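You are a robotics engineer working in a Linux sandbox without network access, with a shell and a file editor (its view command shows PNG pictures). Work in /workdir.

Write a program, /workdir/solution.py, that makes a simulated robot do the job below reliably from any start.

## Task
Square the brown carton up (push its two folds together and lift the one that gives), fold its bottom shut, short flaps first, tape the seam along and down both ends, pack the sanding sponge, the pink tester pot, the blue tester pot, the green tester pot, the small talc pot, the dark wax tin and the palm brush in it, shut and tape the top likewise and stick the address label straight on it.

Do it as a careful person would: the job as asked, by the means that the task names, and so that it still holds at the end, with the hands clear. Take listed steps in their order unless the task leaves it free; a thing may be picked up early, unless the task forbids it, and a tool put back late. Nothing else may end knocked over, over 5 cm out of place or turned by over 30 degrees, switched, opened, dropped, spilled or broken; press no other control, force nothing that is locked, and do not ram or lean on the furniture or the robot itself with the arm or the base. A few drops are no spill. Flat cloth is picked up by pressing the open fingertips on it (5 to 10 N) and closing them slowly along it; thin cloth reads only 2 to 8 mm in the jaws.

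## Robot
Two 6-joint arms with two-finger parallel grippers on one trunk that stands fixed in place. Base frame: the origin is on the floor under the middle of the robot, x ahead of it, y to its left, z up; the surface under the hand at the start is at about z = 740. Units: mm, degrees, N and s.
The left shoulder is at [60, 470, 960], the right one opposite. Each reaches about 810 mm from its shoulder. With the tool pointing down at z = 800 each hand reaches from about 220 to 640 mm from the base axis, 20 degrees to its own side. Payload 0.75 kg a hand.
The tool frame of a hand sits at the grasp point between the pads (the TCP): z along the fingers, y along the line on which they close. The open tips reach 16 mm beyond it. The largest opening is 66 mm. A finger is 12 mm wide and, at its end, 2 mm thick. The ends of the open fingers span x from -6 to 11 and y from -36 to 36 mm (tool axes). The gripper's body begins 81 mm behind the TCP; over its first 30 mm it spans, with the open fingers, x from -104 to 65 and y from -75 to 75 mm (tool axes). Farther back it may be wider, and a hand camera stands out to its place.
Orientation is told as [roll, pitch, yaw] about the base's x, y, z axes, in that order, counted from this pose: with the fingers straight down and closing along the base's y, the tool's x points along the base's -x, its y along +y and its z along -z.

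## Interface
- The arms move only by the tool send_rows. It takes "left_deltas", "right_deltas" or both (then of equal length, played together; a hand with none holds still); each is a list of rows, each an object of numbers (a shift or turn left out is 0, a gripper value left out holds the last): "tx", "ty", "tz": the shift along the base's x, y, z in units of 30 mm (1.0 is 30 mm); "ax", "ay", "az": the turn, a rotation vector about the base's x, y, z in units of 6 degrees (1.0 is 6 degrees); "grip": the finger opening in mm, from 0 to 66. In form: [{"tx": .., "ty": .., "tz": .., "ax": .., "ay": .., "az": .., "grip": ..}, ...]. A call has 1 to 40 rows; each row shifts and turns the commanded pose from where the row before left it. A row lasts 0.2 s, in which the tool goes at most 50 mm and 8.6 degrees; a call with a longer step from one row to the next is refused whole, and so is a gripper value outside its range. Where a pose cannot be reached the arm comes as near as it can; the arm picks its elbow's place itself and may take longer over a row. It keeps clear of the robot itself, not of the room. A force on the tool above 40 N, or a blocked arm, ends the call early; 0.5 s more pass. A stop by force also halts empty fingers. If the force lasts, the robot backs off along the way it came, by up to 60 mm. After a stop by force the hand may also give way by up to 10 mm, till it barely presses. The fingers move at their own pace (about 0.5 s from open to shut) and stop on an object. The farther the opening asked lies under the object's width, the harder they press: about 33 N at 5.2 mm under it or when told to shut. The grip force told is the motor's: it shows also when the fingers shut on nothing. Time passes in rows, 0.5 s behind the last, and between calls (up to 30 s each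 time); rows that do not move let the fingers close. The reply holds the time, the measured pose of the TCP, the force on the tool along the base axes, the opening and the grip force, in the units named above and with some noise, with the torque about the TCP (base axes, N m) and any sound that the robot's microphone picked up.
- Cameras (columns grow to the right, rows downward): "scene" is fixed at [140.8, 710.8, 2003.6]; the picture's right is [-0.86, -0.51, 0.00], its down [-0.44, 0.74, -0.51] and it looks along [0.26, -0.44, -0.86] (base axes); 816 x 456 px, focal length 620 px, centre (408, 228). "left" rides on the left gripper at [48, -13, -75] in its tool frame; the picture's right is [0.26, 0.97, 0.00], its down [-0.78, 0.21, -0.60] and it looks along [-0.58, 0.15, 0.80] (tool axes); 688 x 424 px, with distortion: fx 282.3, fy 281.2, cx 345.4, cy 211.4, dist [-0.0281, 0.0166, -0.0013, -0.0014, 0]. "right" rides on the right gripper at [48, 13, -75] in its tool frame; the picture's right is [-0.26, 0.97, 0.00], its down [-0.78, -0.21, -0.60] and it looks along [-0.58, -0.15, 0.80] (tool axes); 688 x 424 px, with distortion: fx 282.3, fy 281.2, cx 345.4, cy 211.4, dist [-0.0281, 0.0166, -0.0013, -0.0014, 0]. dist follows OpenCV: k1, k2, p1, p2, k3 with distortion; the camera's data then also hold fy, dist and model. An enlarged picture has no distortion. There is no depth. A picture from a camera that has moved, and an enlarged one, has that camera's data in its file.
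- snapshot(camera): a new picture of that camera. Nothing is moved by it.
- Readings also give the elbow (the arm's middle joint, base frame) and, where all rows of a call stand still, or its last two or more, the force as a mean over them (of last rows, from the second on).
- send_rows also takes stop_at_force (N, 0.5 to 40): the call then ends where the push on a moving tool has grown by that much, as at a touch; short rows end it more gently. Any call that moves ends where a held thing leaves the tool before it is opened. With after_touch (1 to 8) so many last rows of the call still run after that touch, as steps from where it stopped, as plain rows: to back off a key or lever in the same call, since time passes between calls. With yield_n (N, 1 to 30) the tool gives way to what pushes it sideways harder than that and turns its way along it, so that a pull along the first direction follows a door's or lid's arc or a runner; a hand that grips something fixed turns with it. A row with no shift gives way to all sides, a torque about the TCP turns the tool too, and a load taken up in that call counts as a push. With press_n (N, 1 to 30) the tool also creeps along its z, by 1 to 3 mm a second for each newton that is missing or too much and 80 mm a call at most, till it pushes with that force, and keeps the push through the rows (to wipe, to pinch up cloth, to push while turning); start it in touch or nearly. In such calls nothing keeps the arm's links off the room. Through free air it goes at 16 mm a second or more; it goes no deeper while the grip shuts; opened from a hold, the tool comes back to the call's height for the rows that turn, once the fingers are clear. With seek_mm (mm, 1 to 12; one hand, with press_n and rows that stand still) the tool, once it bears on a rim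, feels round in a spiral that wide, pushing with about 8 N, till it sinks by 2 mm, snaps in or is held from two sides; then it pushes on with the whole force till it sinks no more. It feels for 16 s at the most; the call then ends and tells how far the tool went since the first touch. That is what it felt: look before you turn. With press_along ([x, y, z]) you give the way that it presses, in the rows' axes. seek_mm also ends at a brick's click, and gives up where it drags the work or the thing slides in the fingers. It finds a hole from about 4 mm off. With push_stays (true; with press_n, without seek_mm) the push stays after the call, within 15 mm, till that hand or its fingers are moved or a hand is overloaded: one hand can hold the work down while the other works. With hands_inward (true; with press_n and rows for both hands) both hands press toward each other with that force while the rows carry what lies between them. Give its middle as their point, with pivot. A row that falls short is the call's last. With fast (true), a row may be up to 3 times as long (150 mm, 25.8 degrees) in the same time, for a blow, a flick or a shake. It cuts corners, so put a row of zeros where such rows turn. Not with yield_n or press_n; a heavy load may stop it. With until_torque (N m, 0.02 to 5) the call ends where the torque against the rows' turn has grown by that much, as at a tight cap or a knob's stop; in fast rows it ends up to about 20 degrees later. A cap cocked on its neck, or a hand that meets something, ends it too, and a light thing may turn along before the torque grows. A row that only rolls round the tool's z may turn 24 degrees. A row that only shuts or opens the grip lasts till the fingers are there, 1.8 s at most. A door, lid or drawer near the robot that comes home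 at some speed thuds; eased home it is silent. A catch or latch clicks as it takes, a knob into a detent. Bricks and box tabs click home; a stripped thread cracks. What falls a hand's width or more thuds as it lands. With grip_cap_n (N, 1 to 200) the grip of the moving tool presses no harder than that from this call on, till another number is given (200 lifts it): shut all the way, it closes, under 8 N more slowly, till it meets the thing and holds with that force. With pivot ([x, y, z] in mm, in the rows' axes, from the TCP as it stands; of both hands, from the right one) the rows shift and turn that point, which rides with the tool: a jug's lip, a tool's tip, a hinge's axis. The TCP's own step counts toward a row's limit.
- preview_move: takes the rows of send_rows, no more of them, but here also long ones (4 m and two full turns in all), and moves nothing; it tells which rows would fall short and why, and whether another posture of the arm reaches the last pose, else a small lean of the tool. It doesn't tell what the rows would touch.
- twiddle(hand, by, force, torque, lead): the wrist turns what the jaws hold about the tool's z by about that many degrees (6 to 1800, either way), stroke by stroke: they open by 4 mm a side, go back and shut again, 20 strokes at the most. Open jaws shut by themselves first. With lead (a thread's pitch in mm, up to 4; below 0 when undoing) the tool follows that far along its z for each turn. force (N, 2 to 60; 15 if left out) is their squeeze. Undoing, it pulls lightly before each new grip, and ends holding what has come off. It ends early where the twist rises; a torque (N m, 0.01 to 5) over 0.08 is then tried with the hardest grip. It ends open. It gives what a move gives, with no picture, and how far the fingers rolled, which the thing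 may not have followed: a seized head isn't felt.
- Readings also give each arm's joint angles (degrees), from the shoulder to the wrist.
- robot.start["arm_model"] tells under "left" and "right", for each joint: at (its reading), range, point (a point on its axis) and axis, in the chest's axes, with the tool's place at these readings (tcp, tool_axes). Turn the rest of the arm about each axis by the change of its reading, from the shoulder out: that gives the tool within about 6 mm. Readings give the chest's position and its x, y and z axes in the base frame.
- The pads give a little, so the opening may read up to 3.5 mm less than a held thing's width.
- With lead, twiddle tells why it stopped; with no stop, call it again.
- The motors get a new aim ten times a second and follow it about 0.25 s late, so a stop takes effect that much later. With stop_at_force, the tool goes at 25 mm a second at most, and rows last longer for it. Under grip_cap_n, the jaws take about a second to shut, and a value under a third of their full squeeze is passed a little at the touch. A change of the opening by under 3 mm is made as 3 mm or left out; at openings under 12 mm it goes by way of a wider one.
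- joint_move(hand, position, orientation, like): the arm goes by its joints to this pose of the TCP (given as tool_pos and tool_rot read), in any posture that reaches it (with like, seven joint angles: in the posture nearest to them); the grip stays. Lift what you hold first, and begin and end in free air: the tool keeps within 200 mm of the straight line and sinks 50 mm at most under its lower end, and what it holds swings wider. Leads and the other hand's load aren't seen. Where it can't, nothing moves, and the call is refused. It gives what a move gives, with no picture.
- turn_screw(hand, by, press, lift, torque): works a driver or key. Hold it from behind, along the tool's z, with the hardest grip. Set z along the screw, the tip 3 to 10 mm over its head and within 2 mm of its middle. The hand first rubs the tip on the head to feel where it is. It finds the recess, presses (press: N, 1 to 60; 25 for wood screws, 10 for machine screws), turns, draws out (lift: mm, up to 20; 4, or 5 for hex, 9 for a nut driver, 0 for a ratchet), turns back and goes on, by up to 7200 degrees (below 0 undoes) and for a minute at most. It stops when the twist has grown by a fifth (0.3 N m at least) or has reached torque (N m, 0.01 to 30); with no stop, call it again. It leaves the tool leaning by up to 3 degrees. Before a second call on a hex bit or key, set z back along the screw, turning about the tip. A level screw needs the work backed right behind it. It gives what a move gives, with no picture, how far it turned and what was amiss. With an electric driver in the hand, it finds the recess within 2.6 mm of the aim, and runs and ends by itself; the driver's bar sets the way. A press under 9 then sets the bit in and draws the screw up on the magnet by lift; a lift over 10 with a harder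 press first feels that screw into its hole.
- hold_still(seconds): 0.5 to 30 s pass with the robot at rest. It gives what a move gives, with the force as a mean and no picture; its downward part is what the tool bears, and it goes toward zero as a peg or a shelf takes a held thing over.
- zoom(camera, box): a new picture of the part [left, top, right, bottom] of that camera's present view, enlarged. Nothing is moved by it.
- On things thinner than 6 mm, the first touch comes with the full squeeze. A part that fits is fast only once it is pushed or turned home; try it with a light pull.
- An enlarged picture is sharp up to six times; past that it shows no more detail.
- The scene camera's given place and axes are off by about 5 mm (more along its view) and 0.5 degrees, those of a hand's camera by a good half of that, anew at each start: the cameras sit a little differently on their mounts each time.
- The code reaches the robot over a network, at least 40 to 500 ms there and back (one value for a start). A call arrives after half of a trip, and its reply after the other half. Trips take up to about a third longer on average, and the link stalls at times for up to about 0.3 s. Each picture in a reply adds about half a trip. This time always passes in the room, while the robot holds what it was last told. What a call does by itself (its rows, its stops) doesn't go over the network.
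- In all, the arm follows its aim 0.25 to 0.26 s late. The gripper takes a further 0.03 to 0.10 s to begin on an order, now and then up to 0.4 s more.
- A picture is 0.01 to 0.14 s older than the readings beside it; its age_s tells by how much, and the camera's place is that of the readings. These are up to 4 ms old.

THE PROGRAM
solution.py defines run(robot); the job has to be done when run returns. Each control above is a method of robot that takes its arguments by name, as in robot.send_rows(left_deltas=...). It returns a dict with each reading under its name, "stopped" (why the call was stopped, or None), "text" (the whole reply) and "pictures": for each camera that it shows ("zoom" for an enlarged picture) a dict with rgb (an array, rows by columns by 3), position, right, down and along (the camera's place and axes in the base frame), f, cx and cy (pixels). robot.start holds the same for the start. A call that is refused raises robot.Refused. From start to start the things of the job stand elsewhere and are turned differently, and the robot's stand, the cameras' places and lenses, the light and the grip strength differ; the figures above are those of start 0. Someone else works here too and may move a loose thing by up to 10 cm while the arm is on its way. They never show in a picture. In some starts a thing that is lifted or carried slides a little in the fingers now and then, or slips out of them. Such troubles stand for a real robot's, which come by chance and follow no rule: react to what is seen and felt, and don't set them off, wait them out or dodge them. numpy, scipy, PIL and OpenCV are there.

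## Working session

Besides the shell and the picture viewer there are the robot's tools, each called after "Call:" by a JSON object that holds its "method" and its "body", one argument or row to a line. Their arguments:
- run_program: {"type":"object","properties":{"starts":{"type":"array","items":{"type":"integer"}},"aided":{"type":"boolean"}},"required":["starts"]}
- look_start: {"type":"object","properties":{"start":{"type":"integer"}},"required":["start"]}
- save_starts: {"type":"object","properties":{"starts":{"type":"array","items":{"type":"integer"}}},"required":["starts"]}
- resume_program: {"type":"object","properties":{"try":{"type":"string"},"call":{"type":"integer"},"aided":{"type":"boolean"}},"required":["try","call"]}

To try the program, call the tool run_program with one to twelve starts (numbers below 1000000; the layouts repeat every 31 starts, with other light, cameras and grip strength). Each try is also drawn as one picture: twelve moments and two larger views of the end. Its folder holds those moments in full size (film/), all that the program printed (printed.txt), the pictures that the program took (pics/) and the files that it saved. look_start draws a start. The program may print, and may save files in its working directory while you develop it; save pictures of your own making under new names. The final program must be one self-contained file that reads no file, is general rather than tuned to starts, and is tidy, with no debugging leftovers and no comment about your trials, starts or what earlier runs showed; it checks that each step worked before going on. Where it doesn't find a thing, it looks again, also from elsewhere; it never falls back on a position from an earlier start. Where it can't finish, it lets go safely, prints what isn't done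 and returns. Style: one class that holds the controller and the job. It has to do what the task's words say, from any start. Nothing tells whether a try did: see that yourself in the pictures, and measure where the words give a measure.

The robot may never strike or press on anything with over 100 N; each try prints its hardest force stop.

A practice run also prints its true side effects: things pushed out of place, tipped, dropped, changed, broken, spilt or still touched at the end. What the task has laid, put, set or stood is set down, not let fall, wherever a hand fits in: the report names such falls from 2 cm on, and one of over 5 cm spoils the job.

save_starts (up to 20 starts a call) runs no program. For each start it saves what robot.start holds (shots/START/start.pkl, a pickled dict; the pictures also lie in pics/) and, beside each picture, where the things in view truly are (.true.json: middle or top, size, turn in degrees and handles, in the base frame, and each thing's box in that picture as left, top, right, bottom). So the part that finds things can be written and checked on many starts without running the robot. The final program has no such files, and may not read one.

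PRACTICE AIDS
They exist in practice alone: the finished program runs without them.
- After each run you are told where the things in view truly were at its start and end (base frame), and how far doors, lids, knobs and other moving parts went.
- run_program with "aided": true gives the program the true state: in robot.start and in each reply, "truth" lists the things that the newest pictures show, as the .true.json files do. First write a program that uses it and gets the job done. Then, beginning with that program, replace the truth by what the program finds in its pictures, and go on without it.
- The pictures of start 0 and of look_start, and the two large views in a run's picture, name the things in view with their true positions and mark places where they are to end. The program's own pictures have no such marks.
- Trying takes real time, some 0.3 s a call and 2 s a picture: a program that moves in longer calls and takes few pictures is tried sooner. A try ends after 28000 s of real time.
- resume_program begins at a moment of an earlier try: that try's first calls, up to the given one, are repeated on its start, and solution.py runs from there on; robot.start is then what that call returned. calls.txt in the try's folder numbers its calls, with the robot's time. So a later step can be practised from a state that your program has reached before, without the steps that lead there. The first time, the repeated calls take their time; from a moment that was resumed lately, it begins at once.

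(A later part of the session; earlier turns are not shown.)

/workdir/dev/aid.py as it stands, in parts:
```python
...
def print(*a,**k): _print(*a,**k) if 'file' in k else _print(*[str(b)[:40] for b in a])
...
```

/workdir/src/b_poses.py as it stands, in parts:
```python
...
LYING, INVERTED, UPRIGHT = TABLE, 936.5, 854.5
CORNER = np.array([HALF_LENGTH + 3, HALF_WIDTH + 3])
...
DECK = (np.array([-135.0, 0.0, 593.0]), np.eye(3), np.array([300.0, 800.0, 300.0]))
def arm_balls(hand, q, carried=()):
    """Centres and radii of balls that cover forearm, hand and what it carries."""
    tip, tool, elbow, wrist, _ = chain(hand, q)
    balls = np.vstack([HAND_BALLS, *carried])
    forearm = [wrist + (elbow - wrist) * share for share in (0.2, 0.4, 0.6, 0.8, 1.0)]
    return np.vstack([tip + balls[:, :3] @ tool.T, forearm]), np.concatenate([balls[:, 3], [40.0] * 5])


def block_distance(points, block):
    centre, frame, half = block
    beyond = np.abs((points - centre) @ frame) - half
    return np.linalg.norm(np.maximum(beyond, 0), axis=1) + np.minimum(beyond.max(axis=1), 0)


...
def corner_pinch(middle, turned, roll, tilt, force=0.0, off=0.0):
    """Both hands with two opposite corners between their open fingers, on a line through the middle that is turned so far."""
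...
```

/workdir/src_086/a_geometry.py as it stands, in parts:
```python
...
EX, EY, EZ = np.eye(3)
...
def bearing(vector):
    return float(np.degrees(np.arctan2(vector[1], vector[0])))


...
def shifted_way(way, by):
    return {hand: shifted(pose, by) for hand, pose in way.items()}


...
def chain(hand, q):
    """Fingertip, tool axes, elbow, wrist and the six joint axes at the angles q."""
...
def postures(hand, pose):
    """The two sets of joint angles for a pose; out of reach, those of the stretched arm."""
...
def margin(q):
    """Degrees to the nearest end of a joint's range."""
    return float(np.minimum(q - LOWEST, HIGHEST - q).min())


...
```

```bash
cd /workdir && cat src/n_look.py && cat src/p_fold.py
```

```text
    # ---- Looking ----

    def shoot(self, camera, middle=None, half=330.0):
        """A picture by a hand's camera or the scene camera, the latter enlarged to the part around a middle."""
        if middle is None:
            reply = self.robot.snapshot(camera=camera)
        else:
            whole = self.overview.view
            size = np.array(whole.rgb.shape[1::-1])
            part = size * min(2 * half * whole.f / norm(middle - whole.eye) / size[1], 1)
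            corner = np.clip(project(whole, middle) - part / 2, 0, size - part)
            reply = self.robot.zoom(camera=camera, box=[int(k) for k in (*corner, *(corner + part))])
        return self.shot_in(reply, camera)

    def shot_in(self, reply, camera):
        view = balanced(view_of(reply["pictures"]["zoom" if "zoom" in reply["pictures"] else camera]), self.gains[camera])
        if camera == "scene":
            return Shot(camera, view, None)
        angles = self.read_angles(camera, reply)
        return Shot(camera, blot_fingers(view, *forward(camera, angles), self.gap(camera)), angles)

    def view(self, camera, *part):
        return corrected(self.shoot(camera, *part), self.errors[camera])

    def park(self, *hands):
        self.swing({hand: (np.array([280.0, -SIDE[hand] * 620, 1090.0]), axes(leaning(EX, 15), -EX)) for hand in hands}, dict.fromkeys(hands, 66))

    def viewpoints(self, hand, target, count, near=0, far=260, border=None, sides=(135, 180, 225)):
        """Poses, on a hand's side of a border, from which its camera sees the target: one that leaves the scene camera its view, and others unlike it."""
        eyes = [np.array([x, -SIDE[hand] * y, z]) for x in (270, 340, 410) for y in range(-50, 701, 60) for z in (1030, 1120)]
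        poses, angles, aside, ray = [], [], [], unit(self.overview.view.eye - target)
        for pose in (viewing(hand, eye, target, heading(side)) for eye in eyes if near <= norm((eye - target)[:2]) < far for side in sides):
            q = postures(hand, pose)[0]
            centres, radii = arm_balls(hand, q)
            apart = border is None or (SIDE[hand] * (border - centres[:, 1]) - radii).min() > 10
            if q[4] > 30 and apart and self.ease(hand, [pose], 0, ("goods",) if border is None else ("goods", "arm")) > 30:
                poses.append(pose)
                angles.append(q)
                aside.append(np.linalg.norm(np.cross(centres - target, ray), axis=1).min())
        if not poses:
            return []
        angles = np.array(angles)
        chosen, weighted = [np.argmax(np.minimum(aside, 200) - np.abs(angles[:, 3:6:2]).sum(axis=1))], angles * [2, 2, 1, 1, 1, 0.5]
        while len(chosen) < count:
            chosen.append(np.argmax(np.linalg.norm(weighted[:, None] - weighted[chosen], axis=2).min(axis=1)))
        order = min(permutations(chosen), key=lambda order: np.abs(np.diff([self.goal[hand], *angles[list(order)]], axis=0)).max(axis=1).sum())
        return [poses[k] for k in order]

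    def tour(self, **viewpoints):
        """Pictures by the hands' cameras from their viewpoints."""
        shots = []
        for k in range(max(map(len, viewpoints.values()))):
            poses = {hand: own[k] for hand, own in viewpoints.items() if k < len(own)}
            self.swing(poses, dict.fromkeys(poses, 66))
            shots += [self.shoot(hand) for hand in poses]
        return shots

    def views_of(self, shots):
        return [corrected(shot, self.errors[shot.camera]) for shot in shots]

    def expect(self, carton=None, **changes):
        """Notes how the carton stands now."""
        self.carton = (carton or self.carton)._replace(**changes)
        self.blocks["carton"] = block_round(solids_of(self.carton), about_z(self.carton.yaw))

    def without_gun(self, views):
        """The views with the lying gun, whose roll is as brown as card, blacked out."""
        return [blotted(view, gun_solids(self.gun.place, about_z(self.gun.yaw))) for view in views]

    def find_carton(self, *otherwise, hands=HANDS):
        """Measures the carton, which is as expected or else differs from that in one of the given ways."""
        guesses = [self.carton] + [self.carton._replace(**changes) for changes in otherwise]
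        for count, radius, turns in ((1, 120, (-12, 0, 12)), (2, 240, range(-45, 46, 15)), (3, 240, range(-75, 91, 15))):
            rim = self.carton.rim
            shots = self.tour(**{hand: self.viewpoints(hand, rim, count, 220, 380, rim[1] if len(hands) > 1 else None) for hand in hands})
            whole = self.views_of(shots + [self.shoot("scene", rim, radius + 170)])
            views = self.without_gun(whole)
            fits = [fit_carton(views, seek_carton(views, guess, radius, turns)) for guess in guesses]
            carton, share = fits[likeliest(views, [carton for carton, _ in fits])]
            self.dev_carton('find', views, guesses, carton, share)
            if share > 0.3 - 0.03 * count:
                self.expect(carton)
                return whole
        raise Mishap("the carton is not to be seen")

    def approach(self, way, opening):
        """Brings the hands to way(rim, yaw) beside the carton, and anew if that is moved meanwhile; gives its rim and yaw."""
        for _ in range(3):
            before, poses = self.carton, way(*self.carton[:2])
            self.swing(poses, dict.fromkeys(poses, opening))
            views = self.without_gun([self.view(hand) for hand in poses] + [self.view("scene", before.rim, 280)])
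            (seen, share), (same, _) = (fit_carton(views, guess) for guess in (seek_carton(views, before, 120), before))
            self.dev_carton('approach', views, [before], seen, share)
            seen = (same, seen)[likeliest(views, [same, seen])]
            if norm(seen.rim - before.rim) < 15:
                return before[:2]
            self.expect(seen)
            self.find_carton()
            if norm(self.carton.rim - before.rim) < 8:
                poses = way(*self.carton[:2])
                self.swing(poses, dict.fromkeys(poses, opening))
                return self.carton[:2]
        raise Mishap("the carton does not stay in its place")

    def search(self, what, spot, least, hand, middle, views=()):
        """What spot(views) finds with a high enough score, looking from more and more places."""
        found = None
        for count in (0, 3, 5) if views else (2, 3, 5):
            if count:
                views = [*views, *self.views_of(self.tour(**{hand: self.viewpoints(hand, middle, count, 0, 200 + 30 * count)})), self.view("scene", middle)]
            before, found = found, spot(views)
            self.dev_found(what, found)
            if found.score > least * (0.6 if before and norm(found.place - before.place) < 8 else 1):
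                return found
        raise Mishap(f"the {what} is not to be seen")

    # ---- Finding the things ----

    def look_round(self):
        """Pictures of the flat carton by both hands, and of what lies to either side of it."""
        middle, round_about = self.carton.rim, range(0, 360, 45)
        beside, among = middle + [60, -370, 50], middle + [0, 360, 0]
        self.park("right")
        shots = [self.shoot("scene", middle, 480)]
        shots += self.tour(left=self.viewpoints("left", middle, 6, 0, 300, middle[1] - 140, round_about),
                           right=self.viewpoints("right", beside, 4, 0, 220, middle[1] - 140))
        self.swing({"left": self.viewpoints("left", among, 1, 0, 260, middle[1] + 200)[0]})
        shots.append(self.shoot("scene", middle, 480))
        shots += self.tour(left=self.viewpoints("left", among, 4, 0, 260, middle[1] + 140),
                           right=self.viewpoints("right", middle, 6, 0, 300, middle[1] + 140, round_about))
        self.park(*HANDS)
        return shots + [self.shoot("scene", middle, 480)]

    def balance_colours(self, shots):
        """Takes each camera's colour cast out of these pictures of the flat carton, and out of all later ones."""
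        gains = {camera: colour_gains([shot.view for shot in shots if shot.camera == camera], solids_of(self.carton)) for camera in self.gains}
        self.gains = {camera: self.gains[camera] * gains[camera] for camera in gains}
        self.dev_log('gains', *(100 * k for k in self.gains.values()))
        return [shot._replace(view=balanced(shot.view, gains[shot.camera])) for shot in shots]

    def calibrate(self, shots):
        """Finds the errors of joints and cameras from pictures of the flat carton; tells whether they agree."""
        carton = seek_carton(self.views_of(shots), self.carton, 120, (-10, -5, 0, 5, 10))

        def errors(values):
            return dict(zip(("scene", *HANDS), np.split(values[3:], [6, 18])))

        def lying(values):
            return carton._replace(rim=at_height(values, LYING), yaw=values[2])

        def stage(values):
            solids = solids_of(lying(values))
            return [Sight(corrected(shot, errors(values)[shot.camera]), solids, brownness) for shot in shots]

        arm = [2.0] * 3 + [0.3] * 3 + [1.0, 0.6, 0.7, 3.0, 2.0, 2.0]
        values, shares = fit(stage, [*carton.rim[:2], carton.yaw] + [0] * 30, [15, 15, 3] + [5] * 3 + [0.5] * 3 + arm * 2,
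                             (60, 50, 40, 30, 20, 12, 6, 3, 3))
        self.dev_calibration(shots, values, shares)
        self.expect(lying(values))
        if any(sum(share > 0.2 for shot, share in zip(shots, shares) if shot.camera == hand) < 4 for hand in HANDS):
            return False
        for hand in HANDS:
            self.goal[hand] = self.goal[hand] + errors(values)[hand][6:] - self.errors[hand][6:]
        self.errors = errors(values)
        return True

    def find_gun(self, middle, views=()):
        self.note_gun(self.search("tape gun", lambda views: spot_gun(views, middle, 260), 0.5, "right", middle, views))

    def note_gun(self, gun):
        self.gun = gun
        self.blocks["roll"] = upright_block(gun.place + about_z(gun.yaw) @ GUN_ROLL, gun.yaw, 50, 50, 797)
        self.blocks["gun"] = upright_block(gun.place + about_z(gun.yaw) @ [-135, 15, 0], gun.yaw, 160, 28, 790)

    def find_label(self, middle, views=()):
        self.label = self.search("label", lambda views: spot_label(views, at_height(middle, LABEL_HEIGHT), 170), 0.25, "right", middle, views)
        self.blocks["feeder"] = upright_block(self.label.place + 25 * heading(self.label.yaw), self.label.yaw, 65, 60, LABEL_HEIGHT)

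    def may_hold_goods(self, points):
        """Tells of points whether they lie in this job's part of the bench, beside the carton and off the leaflet."""
        beside = block_distance(at_height((0, 0), self.blocks["carton"][0][2]) + points.reshape(-1, 3) * [1, 1, 0], self.blocks["carton"]) > 0
        behind, aside, _ = np.moveaxis((points - self.leaflet.place) @ about_z(self.leaflet.yaw), -1, 0)
        within = np.all((points[..., :2] > self.bench[0]) & (points[..., :2] < self.bench[1]), axis=-1)
        return within & beside.reshape(within.shape) & ((behind < -10) | (np.abs(aside) > 225))

    def find_good(self, name, views=(), anywhere=False):
        """Looks for one of the goods near its last place, then all over the bench, and then in each part of it."""
        least = 0.85 if GOODS[name].hue is None else 0.5 if GOODS[name].banded else 0.4
        parts = product(*(np.linspace(low + 110, high - 110, count) for low, high, count in zip(*self.bench, (2, 4))))
        windows = [([np.mean(self.bench, axis=0)], 380), (list(parts), 160)]
        if not anywhere:
            windows.insert(0, ([self.goods[name].place], 160))

        def spot(views):
            for middles, half in windows:
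                found = max((spot_good(name, views, middle, half, self.may_hold_goods) for middle in middles), key=lambda found: found.score)
                if found.score > least:
                    break
            return found

        middle = at_height(self.bench[1] - [190, 230], TABLE) if anywhere else self.goods[name].place
        self.goods[name] = self.search(name, spot, least, "left", middle, views)

    def survey(self):
        """Finds the carton, the gun, the label, the leaflet behind them and the goods."""
        views = self.views_of([self.shot_in(self.robot.start, camera) for camera in self.errors])
        self.expect(self.carton or seek_carton(views, Carton(np.array([390.0, 0.0, LYING]), -90.0, 2.0, np.zeros(4)), 200, range(-30, 41, 10)))
        self.dev_log('rough', self.carton)
        shots = self.balance_colours(self.look_round())
        if not self.calibrate(shots):
            raise Mishap("the flat carton is not to be seen")
        views = self.views_of(shots)
        self.find_gun(self.carton.rim + 290 * heading(self.carton.yaw), views)
        self.gun_home, roll = self.gun, self.blocks["roll"][0]
        above = [view for view in views if norm((view.eye - roll - [30, -150, 0])[:2]) < 270]
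        self.find_label(roll + [30, -150, 75], above)
        among = roll + [-50, 640, 0]
        self.leaflet = self.search("leaflet", lambda views: spot_leaflet(views, roll + [140, 540, 0], 100), 0.25, "left", among, views)
        foot, slope = self.leaflet.place, about_z(self.leaflet.yaw) @ about_y(27)
        self.bench = np.array([[roll[0] - 248, roll[1] + 50], [foot[0] + 25, roll[1] + 820]])
        self.blocks["leaflet"] = (foot + slope @ [100, 290, 150], slope, np.array([100, 500, 150.0]))
        self.blocks["sill"] = upright_block(roll + 427 * EX, 0, 200, 1200, 815)
        self.blocks["back"] = upright_block(roll + 517 * EX, 0, 200, 1200, 2000)
        for name in GOODS:
            self.find_good(name, views, anywhere=True)

    # ---- Squaring up and standing ----

    def drag_flat(self):
        """Slides the flat carton under two fingertips to where the hands get at its folds."""
        spot = self.flat_spot()

        def fingers(rim, yaw, up=60.0, force=np.zeros(3)):
            tips = {hand: rim + SIDE[hand] * 150 * heading(yaw) + (11 + up) * EZ for hand in HANDS}
            return {hand: (tip, reaching(hand, tip, 14), force) for hand, tip in tips.items()}

        for _ in range(3):
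            if norm(self.carton.rim - spot) < 16 and abs(self.carton.yaw + 90) < 5:
                return
            rim, yaw = self.approach(fingers, 0)
            pull = 2 * unit(spot - rim)
            self.move(fingers(rim, yaw, 8), step=15)
            self.settle(*HANDS, tries=1)
            self.move(*[fingers(rim, yaw, 8)] * 5, fingers(rim, yaw, 8, pull), fingers(spot, -90, 8, pull), step=6, rest=2, press_n=4, press_along=[0, 0, -1])
            self.dev_rep('dragged')
            self.move(fingers(spot, -90, 80), step=15)
            self.settle(*HANDS)
            self.expect(rim=spot, yaw=-90.0)
            self.find_carton()

    def push_folds(self):
        """Pushes the two folds together, lifts the one that gives and bends the walls past square."""
        start = self.carton.skew if self.carton.skew > 6 else 2.0
< truncated lines 255-269 >
..._down(beside(rim, yaw, 0))

        def push(force, angle, slide=0.0, lean=14.0, roll=0.0, lift=0.0):
            left, right = folds(rim, yaw, angle, slide)
            squeeze = unit(right - left) * force
            return {"left": (left, axes(leaning(u, lean), u) @ about_z(roll), squeeze - 4 * EZ),
                    "right": (right, tilted(-v, u, 8, 10, 1), EZ * lift - squeeze)}

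        self.dev_rep('down')
        self.move(push(0, start, lift=-3), push(6, start, lift=-2), step=3, rest=2)
        self.dev_rep('touch')
        if start < 10:
            span = norm(self.pose("left")[0] - self.pose("right")[0])
            self.move(push(16, start), push(20, 5, lift=4), push(22, 10, lift=4), step=5, rest=4, patience=0)
            self.dev_rep(22)
            self.dev_see('10')
            for force in (20, 23, 24):
                self.move(push(force, 20, lift=2), step=5, rest=3, patience=0)
                self.dev_rep(force)
                if norm(self.pose("left")[0] - self.pose("right")[0]) < span - 4:
                    break
            else:
                self.move(push(10, 5), step=8)
                raise Mishap("neither fold gives")
        self.move(*(push(*args) for args in ((12, 24, 5), (8, 35, 20, 22), (5, 50, 45, 32, 90)) if args[1] > min(start, 49)), step=8)
        self.dev_see('50')
        middle = rim + (110 - HALF_WIDTH * cos_sin(start)[0]) * u

        def bend(angle, levelled, lean):
            c, s = cos_sin(angle)
            tip = turn(v * np.degrees(np.arctan2(170 * s, 240 + 170 * c)) * levelled)
            left, right = tip @ (-240 * u), tip @ (170 * (c * u + s * EZ))
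            hinge = middle - 30 * v - u * ((left + right) @ u) / 2
            return {"left": (hinge + left - 2 * u + 2 * EZ, axes(leaning(u, lean), -v), 2 * u),
                    "right": (hinge + right - 4 * EZ, tilted(-v, u, 0, 10, 1), -2 * u)}

        self.move(*(bend(*args) for args in ((60, .5, 35), (75, .8, 38), (90, 1, 40), (105, 1, 45), (120, 1, 50), (135, 1, 55))), step=8, rest=20)
        self.dev_see('over')
        self.move(*(bend(*args) for args in ((120, .9, 55), (105, .6, 55), (95, .3, 55), (85, .1, 50), (75, 0, 50), (60, 0, 50))), step=10)
        self.shift(left=-20 * u + 25 * EZ, right=40 * u + 50 * EZ)
        self.shift(left=-20 * u + 130 * EZ, right=20 * u + 30 * EZ)
        self.expect(rim=middle, skew=85.0)

    def square_up(self):
        if self.carton.skew < 6:
            for name in GOODS:
                if min(self.out_of_the_way(middle[None])[0] - radius for middle, radius in discs(name, self.goods[name])) < 0:
                    self.relocate(name)
            self.drag_flat()
        if self.carton.skew < 65:
            self.push_folds()
        self.find_carton({"skew": 55.0}, {"skew": 25.0}, {"skew": 2.0})
        if self.carton.skew < 65:
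            raise Mishap("the carton has not stayed square")

    def stand(self):
        """Takes the lying carton by the short flaps that face the robot and stands it on its other end."""
        if self.carton.rim[2] == INVERTED:
            return
        up, nearest = (HALF_WIDTH + 4.5) * EZ, [self.bench[0, 0] + 95, self.blocks["roll"][0][1] + 205, INVERTED]
        spots = [np.maximum(self.work_spot(INVERTED) - [back, aside, 0], nearest) for back in (0, 20, 40) for aside in (0, 20, 40)]

        def tipping(rim, yaw, tilt, depth, spot):
            for tipped in range(0, 91, 15):
                share, (c, s) = tipped / 90, cos_sin(tipped)
                middle = at_height(rim + (spot - rim) * share, TABLE + 140 * s + 88 * c + 25)
                yield stand_grip(middle, yaw + (-90 - yaw) * share, tipped, tilt, 20 * share, depth=depth)

        def worth(tilt, depth, spot):
            ways = [stand_grip(self.carton.rim + up, self.carton.yaw, 0, tilt, depth=depth), *tipping(*self.carton[:2], tilt, depth, spot)]
            return min(18, *(self.ease(hand, [way[hand] for way in ways], 0, ("goods", "carton", "arm")) for hand in HANDS))

        grips = (32, 36), (36, 36), (40, 36), (44, 36), (40, 42), (43, 42)
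        tilt, depth, spot = max(((*grip, spot) for grip in grips for spot in spots), key=lambda plan: worth(*plan))
        self.dev_log('tilt', tilt, depth, spot, worth(tilt, depth, spot))
        rim, yaw = self.approach(lambda rim, yaw: shifted_way(stand_grip(rim + up, yaw, 0, 55, back=90), 50 * EZ), 56)
        self.move(stand_grip(rim + up, yaw, 0, tilt, back=65))
        self.settle(*HANDS)
        self.move(stand_grip(rim + up, yaw, 0, tilt, depth=depth), step=12)
        self.settle(*HANDS, tries=1)
        self.pinch_flaps(*HANDS)
        self.set_down, self.doubts = self.lower_carton, [{"rim": at_height(spot, height), "yaw": -90.0} for height in (LYING, INVERTED)]
        self.move(*tipping(rim, yaw, tilt, depth, spot), step=15)
        self.settle(*HANDS, tries=1, within=4)
        middle = spot - (HALF_HEIGHT - 10) * EZ
        self.move(stand_grip(middle, -90, 90, tilt, 20, depth=depth), step=4, rest=1)
        self.set_down = None
        self.grip(left=20, right=20)
        self.move(stand_grip(middle, -90, 90, 20, 15), step=15)
        self.grip(left=40, right=40)
        self.move(stand_grip(middle, -90, 90, 7, 8, depth=-15), step=15)
        self.expect(Carton(spot, -90.0, 90.0, np.array([-8.0, -8.0, 0, 0])))
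        self.find_carton({"rim": at_height(spot, LYING)}, {"folds": np.array([-8.0, -8.0, 0, 24])})
        if self.carton.rim[2] != INVERTED:
            raise Mishap("the carton has not stayed on its end")

    def pinch_flaps(self, *hands):
        self.grip(**dict.fromkeys(hands, 0))
        self.dev_rep('pinched')
        if not all(1.2 < self.gap(hand) < 9 for hand in hands):
            raise Mishap("a hand has missed its flap")

    def lower_carton(self):
        self.set_down = None
        depth = min(self.pose(hand)[0][2] for hand in HANDS) - TABLE - 60
        self.move({hand: shifted(self.planned(hand), -min(depth, 60) * EZ) for hand in HANDS}, step=4, stop_at_force=8)

    # ---- Folding ----

    def carry_by_short_flaps(self):
        """Takes the standing carton by its short flaps to the work spot and keeps hold of them; gives that spot."""
        spot = self.work_spot(self.carton.rim[2])

        def both(rim, yaw, fold=-10.0, radius=115.0):
            return {hand: short_flap_grip(rim, yaw, hand, fold, -20, radius) for hand in HANDS}

        rim, yaw = self.approach(both, 56)
        self.move(both(rim, yaw, -3, 50), step=12)
        self.settle(*HANDS)
        self.pinch_flaps(*HANDS)
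        carrying = [both(rim + (spot - rim) * share + 5 * EZ, yaw + (-90 - yaw) * share, -3, 50) for share in (0, 0.5, 1)]
        self.move(*carrying, both(spot, -90, -3, 50), step=15)
        self.expect(rim=spot, yaw=-90.0)
        return spot

    def bend_long_flaps_out(self, angle):
        """Pushes both long flaps outward from inside, by so many degrees."""
        (rim, yaw, _, folds), (u, v) = self.carton, level_axes(self.carton.yaw)
        first = -max(*folds[2:], 0)

        def push(fold, off=4.0, lift=0.0):
            return {hand: (on_flap(rim - SIDE[hand] * HALF_WIDTH * v + lift * EZ, -SIDE[hand] * v, fold, 62, off),
                           tilted(SIDE[hand] * u, v, 35, 0, -1)) for hand in HANDS}

        self.swing(push(first, 12, 70), dict.fromkeys(HANDS, 0))
        self.move(push(first, 12), step=15)
        self.settle(*HANDS)
        self.move(push(15), push(35), push(angle), step=8, rest=15)
        self.move(push(35), push(15), push(10, 4, 90), step=15)
        self.expect(folds=np.array([*folds[:2], 36 - angle, 36 - angle]))
        self.find_carton()

    def free_short_flaps(self):
        """Bends long flaps back that lean into the short flaps' way."""
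        if max(self.carton.folds[2:]) > 10:
            self.bend_long_flaps_out(40)

    def crease_short_flaps(self):
        """Starts the crease of each short flap while the other hand steadies the carton."""
        self.free_short_flaps()
        spot = self.carry_by_short_flaps()

        def hold(hand, fold, radius=50.0):
            return {hand: short_flap_grip(spot, -90, hand, fold, -20 - 0.4 * max(fold - 10, 0) * (hand == "right"), radius)}

        self.move({**hold("left", 15), **hold("right", -14)})
        for hand in HANDS:
            self.move(*(hold(hand, fold) for fold in (15, 30, 42, 18)), step=10)
            self.grip(**{hand: 30})
            self.move(hold(hand, 18, 110), shifted_way(hold(hand, -20, 110), 30 * EZ - 40 * SIDE[hand] * EY), step=20)
        self.expect(folds=np.array([10.0, 10.0, 0, 0]))
        self.find_carton()
        if min(self.carton.folds[:2]) < 5:
            self.bend_long_flaps_out(40)
            raise Mishap("a short flap has caught on a long one")

    def tuck_short_flaps(self):
        """Bends both short flaps so far in that they spring back no higher than level."""
        self.free_short_flaps()
        splay = np.clip(-min(self.carton.folds[:2]), 0, 30)

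        def push(rim, yaw, fold=-splay, lean=35.0, off=50.0, lift=75.0):
            inward = {hand: -SIDE[hand] * heading(yaw) for hand in HANDS}
            return {hand: (on_flap(rim - HALF_LENGTH * way + (lift - 3.5) * EZ, way, fold, 62, off), axes(leaning(way, lean), way))
                    for hand, way in inward.items()}

        rim, yaw = self.approach(push, 40)
        bends = [push(rim, yaw, fold, lean, 6, 0)
                 for fold, lean in ((15, 35), (30, 33), (50, 30), (70, 30), (90, 30), (110, 25), (125, 18), (140, 10), (150, 5), (158, 0))]
        self.move(push(rim, yaw, lift=20), push(rim, yaw, off=24, lift=0), step=15)
        self.settle(*HANDS)
        self.move(*bends, step=8)
        self.reading = self.robot.hold_still(seconds=25)
        self.dev_rep('tucked')
        self.dev_see('in')
        self.move(*bends[-2:3:-1], push(rim, yaw, 70, 30, 25, 0), push(rim, yaw, 50, 30, 25, 60), step=15)
        longs = self.carton.folds[2:]
        self.expect(folds=np.array([90, 90, *longs]))
        self.find_carton({"folds": np.array([30, 90, *longs])}, {"folds": np.array([90, 30, *longs])})
        if min(self.carton.folds[:2]) < 55:
            raise Mishap("a short flap has sprung up again")

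    def take_long_flaps(self, hands):
        """Takes hold of upright long flaps, the far one with the left hand; with both hands, carries the carton to the gun."""
        splays = np.clip(-self.carton.folds[2:], -30, 30)
        spot, new_yaw = self.plan_taping(self.carton.rim[2])

        def near(rim, yaw, lean, radius=32.0, out=0.0):
            u, v = level_axes(yaw)
            return rim - (HALF_WIDTH + out * splays[0]) * v + 58 * u + (radius + 15) * EZ, tilted(u, v, lean, 0, -1)

        def worth(lean):
            return min(33, self.ease("right", [near(*self.carton[:2], lean), near(spot, new_yaw, lean)], 0, ("goods", "carton", "arm")))

        def hold(rim, yaw, radius=110.0, out=1.4):
            u, v = level_axes(yaw)
            far = rim + (HALF_WIDTH + out * splays[1]) * v - 45 * u + radius * EZ, tilted(-u, v, 20 + 0.2 * (radius - 32), 0, 1)
            return {hand: far if hand == "left" else near(rim, yaw, slant, radius, out) for hand in hands}

        slant = max((20, 10, 0, -10), key=worth)
        self.dev_log('slant', slant, worth(slant))
        rim, yaw = self.approach(hold, 56)
        self.move(hold(rim, yaw, 60, 1.2), hold(rim, yaw, 32, 0.6), step=12)
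        self.settle(*hands)
        self.pinch_flaps(*hands)
        if hands == HANDS:
            carrying = [hold(rim + (spot - rim) * share + 2 * EZ, yaw + (new_yaw - yaw) * share**0.6, 32, 0) for share in np.linspace(0, 1, 9)]
            self.move(hold(rim, yaw, 32, 0), *carrying, hold(spot, new_yaw, 32, 0), step=15)
            self.settle(*HANDS, tries=1)
            self.expect(rim=spot, yaw=new_yaw)
            self.dev_see('carried')
            self.grip(right=30)
            self.move({"right": hold(spot - 40 * heading(new_yaw), new_yaw, 90, 0)["right"]}, step=15)

    def fold_long_flaps(self):
        """The right hand folds the near flap; the left, which holds the far one, folds that and takes over both."""
        (rim, yaw, _, folds), holding = self.carton, self.planned("left")
        (u, v), first = level_axes(yaw), folds[2] if folds[2] > 30 else 0.0

        def near(fold, radius=70.0, off=3.0, effort=1.0):
            push = flap_force(v, fold, radius) * effort
            return {"right": (on_flap(rim - HALF_WIDTH * v + 20 * u, v, fold, radius, off), tilted(u, v, 25, -17, -1), push),
                    "left": (*holding, -v * (push @ v))}

        def far(fold, lean, radius, opening, effort=1.0):
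            point = on_flap(rim + HALF_WIDTH * v - 45 * u, -v, fold, radius, 3)
            return {"left": (*by_finger(point, tilted(-u, v, 20, -lean, 1), v, opening), flap_force(-v, fold, radius) * effort)}

        clear = 20 + max(-folds[2], 0)
        self.swing({"right": near(0, 115, clear + 5)["right"][:2]}, {"right": 0})
        self.move(near(first, 70, clear, 0), step=15)
        self.settle("right")
        self.move(*(near(fold) for fold in np.linspace(first, 90, 7)), step=7)
        self.move({"right": (*self.planned("right"), -18 * EZ)}, step=6, rest=2)
        self.dev_see('pressed')
        self.move(far(20, 20, 32, 6, 0), far(35, 35, 32, 6, 0), step=8)
        self.grip(left=28)
        self.move(far(25, 20, 70, 28, 0), step=12)
        self.move(*(far(fold, lean, 71, 28) for fold, lean in ((40, 15), (55, 10), (72, 5), (90, 0))), step=7)
        self.move({"left": (*self.planned("left"), -24 * EZ), "right": self.planned("right")}, step=6, rest=2)
        self.shift(right=80 * EZ + 30 * u - 40 * v)

    def press_long_flaps(self):
        """Presses both long flaps, which lean inward, down with the left hand's open fingers."""
        def above(rim, yaw, up=100.0, force=0.0):
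            u, v = level_axes(yaw)
            return {"left": (rim - 45 * u + up * EZ, tilted(-u, v, 20, 0, 1), -force * EZ)}

        rim, yaw = self.approach(lambda rim, yaw: {"left": above(rim, yaw)["left"][:2]}, 66)
        self.settle("left")
        self.move(above(rim, yaw, 50), above(rim, yaw, 20, 12), step=6)
        self.move(above(rim, yaw, 3, 20), step=4, rest=2, grips={"left": 28})

    def shut_long_flaps(self):
        """Folds the long flaps and leaves the left hand on both, across the seam."""
        near, far = self.carton.folds[2:]
        if far > 30:
            self.press_long_flaps()
        else:
            self.take_long_flaps(HANDS if near < 30 else ("left",))
            self.fold_long_flaps()
        self.dev_see('shut')
        self.dev_rep('shut')
        self.expect(folds=np.full(4, 90.0))
        self.find_carton({"folds": np.array([90, 90, 45.0, 90])}, {"folds": np.array([90, 90, 90, 45.0])}, hands=("right",))
        if min(self.carton.folds[2:]) < 68 or abs(self.pose("left")[0][2] - self.carton.rim[2] - 3) > 14:
            raise Mishap("the long flaps are not down")
```

```bash
cd /workdir && sed -n 1,58p src/a_geometry.py; cat tmp/plan.py | head -30; cat > tmp/to.py <<'E'
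import glob,numpy as np
exec(''.join(open(f).read() for f in sorted(glob.glob('src/[ab]_*.py'))))
np.set_printoptions(precision=0,suppress=True,linewidth=200)
for rim,yaw,what in (((381,47),-19,'fail'),((373,49),-22,'fail'),((379,54),-25,'ok'),((342,-92),-35,'ok')):
    low=np.array([*rim,INVERTED-74.5]); first=yaw-bearing(CORNER)
    print(rim,yaw,what)
    for tilt,off,up in ((35,65,30),(25,45,0),(25,0,0),(33,45,0),(40,45,0),(40,0,0),(45,45,0),(45,65,30)):
        w=shifted_way(corner_pinch(low,first,0,tilt,off=off),up*EZ)
        q=postures('left',w['left'])[0]; t,R,el,wr,_=chain('left',q); qr=postures('right',w['right'])[0]
        c,r=arm_balls('left',q)
        print(' ',tilt,off,up,q,'el',el,'wr',wr,'deck',(block_distance(c,DECK)-r).min().round(),'R',qr,round(margin(qr)))
E
python3 tmp/to.py; grep -h "robot's body" runs/0[6-8]*/log.txt | cut -c1-200 | awk '{$1="";print}' | sed 's/short by.*degrees)//; s/row [0-9]*//g' | sort | uniq -c
```

```text
"""Squares up a flat carton, tapes its bottom, packs it, tapes its top and labels it.

Units are mm, degrees and N, in the base frame. A hand's pose is (fingertip position, axes).
The carton's frame lies in its middle: u along the seam, v across it, w from bottom to top.
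"""
from collections import namedtuple
from contextlib import suppress
from functools import partial
from itertools import permutations, product

import cv2
import numpy as np
from scipy.spatial.transform import Rotation

EX, EY, EZ = np.eye(3)
HANDS = ("left", "right")
SIDE = {"left": -1.0, "right": 1.0}
OTHER = {"left": "right", "right": "left"}
DOWN = np.diag([-1.0, 1.0, -1.0])
TABLE = 740.0

# The arms: sizes, joint ranges, and how the soft joints sag, stick and give (degrees, N m/rad).
SHOULDER = {"left": np.array([60.0, 470.0, 960.0]), "right": np.array([60.0, -470.0, 960.0])}
UPPER_ARM, FOREARM, HAND, TIP, CRANK = 305.9, 300.0, 216.0, 16.0, 11.25
LOWEST = np.array([-175.0, -104.0, 20.0, -175.0, -105.0, -175.0])
HIGHEST = np.array([175.0, 70.0, 178.0, 175.0, 126.0, 175.0])
SAG = np.array([0.0, -0.9, -0.55, 0.0, 0.13, 0.05])
PLAY = np.array([0.11, 0.66, 0.44, 0.2, 0.24, 0.26])
STIFFNESS = np.array([80.0, 235.0, 280.0, 60.0, 200.0, 40.0])


def cos_sin(degrees):
    return np.cos(np.radians(degrees)), np.sin(np.radians(degrees))


def norm(vector):
    return float(np.linalg.norm(vector))


def unit(vector):
    return np.asarray(vector, float) / norm(vector)


def wrap(degrees, period=360.0):
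    return (degrees + period / 2) % period - period / 2


def turn(vector):
    """The rotation with this rotation vector (degrees)."""
    return cv2.Rodrigues(np.radians(np.asarray(vector, float)))[0]


def turn_vector(rotation):
    return np.degrees(Rotation.from_matrix(rotation).as_rotvec())


def about_y(degrees):
    c, s = cos_sin(degrees)
import sys,glob,time; sys.path.insert(0,'dev')
exec(open('dev/V.py').read().split('def draw')[0].replace('[a-l]','[a-y]')); import json
def truth(s):
    T={}
    for f in glob.glob(f'shots/{s}/pics/*.true.json'):
        for t in json.load(open(f))['things']: T[t['name']]=t
    return T
class P(CartonPacker):
    def __init__(s,S):
        T=truth(S); s.goal={h:postures(h,(np.array([280.0,-SIDE[h]*620,1090.0]),axes(leaning(EX,15),-EX)))[0] for h in HANDS}; s.carried={h:[] for h in HANDS}; s.gun_hold=None; s.cant=0
        s.blocks={"deck":DECK}; G=np.array(T['red tape gun']['centre'],float) if 'red tape gun' in T else at_height(T['address label']['centre'],769)+[-58,139,0]
        s.note_gun(Found(at_height(G+[141,-45,0],771),2,1)); roll=s.blocks['roll'][0]
        s.label=Found(np.array(T['address label']['centre'],float),0,1); s.blocks["feeder"]=upright_block(s.label.place+25*EX,0,65,60,815)
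        foot=at_height(G+[170,550,0],TABLE); slope=about_y(27); s.leaflet=Found(foot,0,1)
        s.bench=np.array([[roll[0]-248,roll[1]+50],[foot[0],roll[1]+820]]); s.blocks["leaflet"]=(foot+slope@[100,290,150],slope,np.array([100,500,150.0]))
        s.blocks["sill"]=upright_block(roll+427*EX,0,200,1200,815); s.blocks["back"]=upright_block(roll+517*EX,0,200,1200,2000)
        s.goods={k:Found(at_height(T[k]['centre'],TABLE+GOODS[k].height),T[k]['yaw'],1) for k in GOODS if k in T}
        i=T['brown carton inside']; u,v=level_axes(i['yaw']); s.expect(Carton(at_height(np.array(i['top'])+49.5*v+85*u,LYING),i['yaw'],2,np.zeros(4))); s.G=G; s.has='red tape gun' in T
    def dev_log(s,*a): s.said=a
if __name__=='__main__':
  for S in range(20):
    p=P(S); t=time.time(); n=[k.split()[0] for k in p.goods if min(p.out_of_the_way(m[None])[0]-r for m,r in discs(k,p.goods[k]))<0]
    out=[S,p.has,p.G[:2],'flat',p.carton.rim[:2].round(),p.flat_spot()[:2].round(),n]
    p.goods={}
    for H in (INVERTED,UPRIGHT): sp,yaw=p.taping_spot(H); out.append(np.round(p.said[1:]))
    p.expect(Carton(sp,yaw,90,np.full(4,90.))); p.label_plan(); print(*out,np.round([*p.said[1],p.said[2]]),round(time.time()-t,1))
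(381, 47) -19 fail
  35 65 30 [ 49. -12. 159. 167.  22.   9.] el [  56.  474. 1266.] wr [ 166.  349. 1016.] deck -8.0 R [22. 57. 45. 53. 94. 73.] 13
  25 45 0 [ 49.   9. 160. 173.  54.   1.] el [ 129.  392. 1248.] wr [167. 349. 953.] deck -7.0 R [22. 62. 47. 62. 94. 67.] 8
  25 0 0 [ 50.  12. 151. 174.  49.   2.] el [ 138.  377. 1241.] wr [193. 312. 953.] deck 19.0 R [26. 59. 52. 64. 89. 67.] 11
  33 45 0 [ 49.   1. 157. 172.  36.   3.] el [ 103.  420. 1259.] wr [175. 337. 980.] deck -7.0 R [23. 58. 48. 55. 91. 69.] 12
  40 45 0 [ 50.  -3. 154. 169.  21.   7.] el [  89.  436. 1263.] wr [ 184.  324. 1001.] deck -5.0 R [25. 56. 50. 49. 88. 72.] 14
  40 0 0 [ 51.   4. 145. 170.  18.   7.] el [ 110.  409. 1256.] wr [ 210.  287. 1001.] deck 21.0 R [29. 54. 53. 50. 84. 73.] 16
  45 45 0 [ 50.  -4. 150. 163.  11.  13.] el [  84.  442. 1264.] wr [ 192.  313. 1015.] deck 1.0 R [26. 54. 50. 44. 86. 73.] 16
  45 65 30 [ 49. -15. 152. 121.   4.  55.] el [  48.  484. 1265.] wr [ 180.  330. 1045.] deck 17.0 R [24. 53. 46. 44. 91. 76.] 17
(373, 49) -22 fail
  35 65 30 [ 43. -13. 159. 150.  23.  20.] el [  53.  476. 1266.] wr [ 174.  362. 1016.] deck -3.0 R [22. 49. 59. 54. 88. 69.] 21
  25 45 0 [ 43.   8. 161. 164.  55.   3.] el [ 135.  399. 1248.] wr [175. 361. 953.] deck -1.0 R [22. 55. 60. 63. 88. 63.] 15
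  25 0 0 [ 47.  12. 152. 167.  49.   4.] el [ 142.  383. 1242.] wr [199. 323. 953.] deck 19.0 R [27. 54. 63. 65. 84. 63.] 16
  33 45 0 [ 45.   1. 158. 162.  37.   8.] el [ 105.  425. 1259.] wr [182. 349. 980.] deck -0.0 R [24. 52. 61. 56. 85. 66.] 18
  40 45 0 [ 46.  -3. 154. 155.  22.  15.] el [  89.  440. 1263.] wr [ 191.  336. 1001.] deck 1.0 R [25. 50. 62. 50. 82. 69.] 20
  40 0 0 [ 48.   3. 146. 158.  19.  15.] el [ 110.  414. 1257.] wr [ 215.  298. 1001.] deck 25.0 R [30. 49. 63. 51. 78. 71.] 21
  45 45 0 [ 46.  -5. 151. 143.  13.  28.] el [  83.  446. 1264.] wr [ 198.  325. 1015.] deck 6.0 R [26. 48. 62. 46. 80. 72.] 22
  45 65 30 [ 45. -16. 153. 100.   9.  71.] el [  44.  487. 1265.] wr [ 187.  342. 1045.] deck 20.0 R [24. 46. 59. 45. 85. 74.] 24
(379, 54) -25 ok
  35 65 30 [ 34. -11. 158. 129.  28.  32.] el [  59.  470. 1266.] wr [ 197.  377. 1016.] deck 15.0 R [22. 47. 64. 55. 84. 69.] 23
  25 45 0 [ 34.   9. 159. 151.  55.   6.] el [ 147.  410. 1247.] wr [197. 376. 953.] deck 13.0 R [22. 53. 65. 65. 85. 62.] 17
  25 0 0 [ 40.  12. 151. 155.  50.   8.] el [ 153.  392. 1241.] wr [219. 337. 953.] deck 33.0 R [27. 52. 67. 67. 80. 63.] 18
  33 45 0 [ 36.   2. 157. 146.  38.  14.] el [ 115.  430. 1258.] wr [204. 364. 980.] deck 20.0 R [23. 50. 66. 58. 81. 65.] 20
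  40 45 0 [ 38.  -2. 153. 136.  25.  26.] el [  97.  441. 1262.] wr [ 212.  350. 1001.] deck 22.0 R [25. 47. 66. 51. 78. 69.] 23
  40 0 0 [ 42.   4. 145. 140.  22.  27.] el [ 118.  417. 1256.] wr [ 234.  311. 1001.] deck 44.0 R [30. 47. 67. 53. 75. 72.] 23
  45 45 0 [ 40.  -4. 150. 121.  17.  43.] el [  89.  446. 1264.] wr [ 218.  339. 1015.] deck 26.0 R [27. 46. 66. 46. 77. 72.] 24
  45 65 30 [ 37. -14. 152.  90.  16.  73.] el [  47.  480. 1265.] wr [ 209.  356. 1045.] deck 33.0 R [24. 44. 64. 45. 81. 74.] 26
(342, -92) -35 ok
  35 65 30 [ 53.   4. 138. 138.  22.  30.] el [ 110.  404. 1254.] wr [ 219.  258. 1016.] deck 32.0 R [  4.  24. 106.  54.  78.  49.] 46
  25 45 0 [ 53.  17. 139. 157.  43.  10.] el [ 148.  353. 1229.] wr [219. 257. 953.] deck 15.0 R [  4.  32. 107.  62.  80.  39.] 38
  25 0 0 [ 56.  22. 130. 158.  38.  11.] el [ 153.  333. 1217.] wr [234. 215. 953.] deck 29.0 R [ 10.  31. 109.  67.  76.  40.] 39
  33 45 0 [ 54.  13. 136. 150.  29.  17.] el [ 135.  367. 1238.] wr [224. 243. 980.] deck 25.0 R [  6.  28. 108.  58.  75.  44.] 42
  40 45 0 [ 55.  11. 132. 136.  17.  32.] el [ 127.  374. 1243.] wr [ 229.  228. 1001.] deck 34.0 R [  8.  25. 108.  53.  71.  49.] 45
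  40 0 0 [ 57.  17. 123. 130.  14.  40.] el [ 139.  349. 1230.] wr [ 244.  186. 1001.] deck 46.0 R [ 15.  24. 110.  56.  66.  52.] 46
  45 45 0 [ 56.  11. 129. 110.  11.  59.] el [ 124.  376. 1244.] wr [ 233.  216. 1015.] deck 39.0 R [ 10.  23. 108.  49.  68.  53.] 47
  45 65 30 [ 55.   3. 132.  84.  11.  85.] el [ 104.  409. 1256.] wr [ 227.  235. 1045.] deck 46.0 R [  7.  20. 106.  46.  73.  56.] 50
     50  !! short left  (: the arm would meet the robot's body;  ['persist', 'persist', 'turn_over', 'move']
      5  !! short left  (: the arm would meet the robot's body;  ['square_up', 'relocate', 'pick', 'move']
     13  !! short right  (: the arm would meet the robot's body;  ['lay_gun_ready', 'slide_gun', 'grasp_gun', 'move']
      5  !! short right  (: the arm would meet the robot's body;  ['let_go', 'let_go', '<lambda>', 'move']
      1  !! short right  (: the arm would meet the robot's body;  ['seal', 'lay_gun_ready', 'slide_gun', 'grasp_gun']
      6  !! short right  (: the arm would meet the robot's body;  ['seal', 'return_gun', 'shift', 'move']
      1  !! short right  (: the arm would meet the robot's body;  ['seal', 'take_gun', 'take_gun', 'grasp_gun']
      3  !! short right  (: the arm would meet the robot's body;  ['slide_gun', 'grasp_gun', 'swing', 'glide']
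      1  !! short right  (: the arm would meet the robot's body;  ['take_gun', 'grasp_gun', 'swing', 'glide']
      1  !! stopped stopped in  (right hand): the force on the tool passed its limit at 42 N (the readings are from after the stop) (hand on the robot's body); the c
      1  !! stopped stopped in  (right hand): the force on the tool passed its limit at 46 N (the readings are from after the stop) (hand on the robot's body); the c
      1  right hand would fall short: , 13, 14, 15, 16, 17, 18, 19, 20, 21, 22, 23, 24, 25, 26 (: the arm would meet the robot's body; short by 8.0 mm and 0.0 degrees; no clear posture reaches
```

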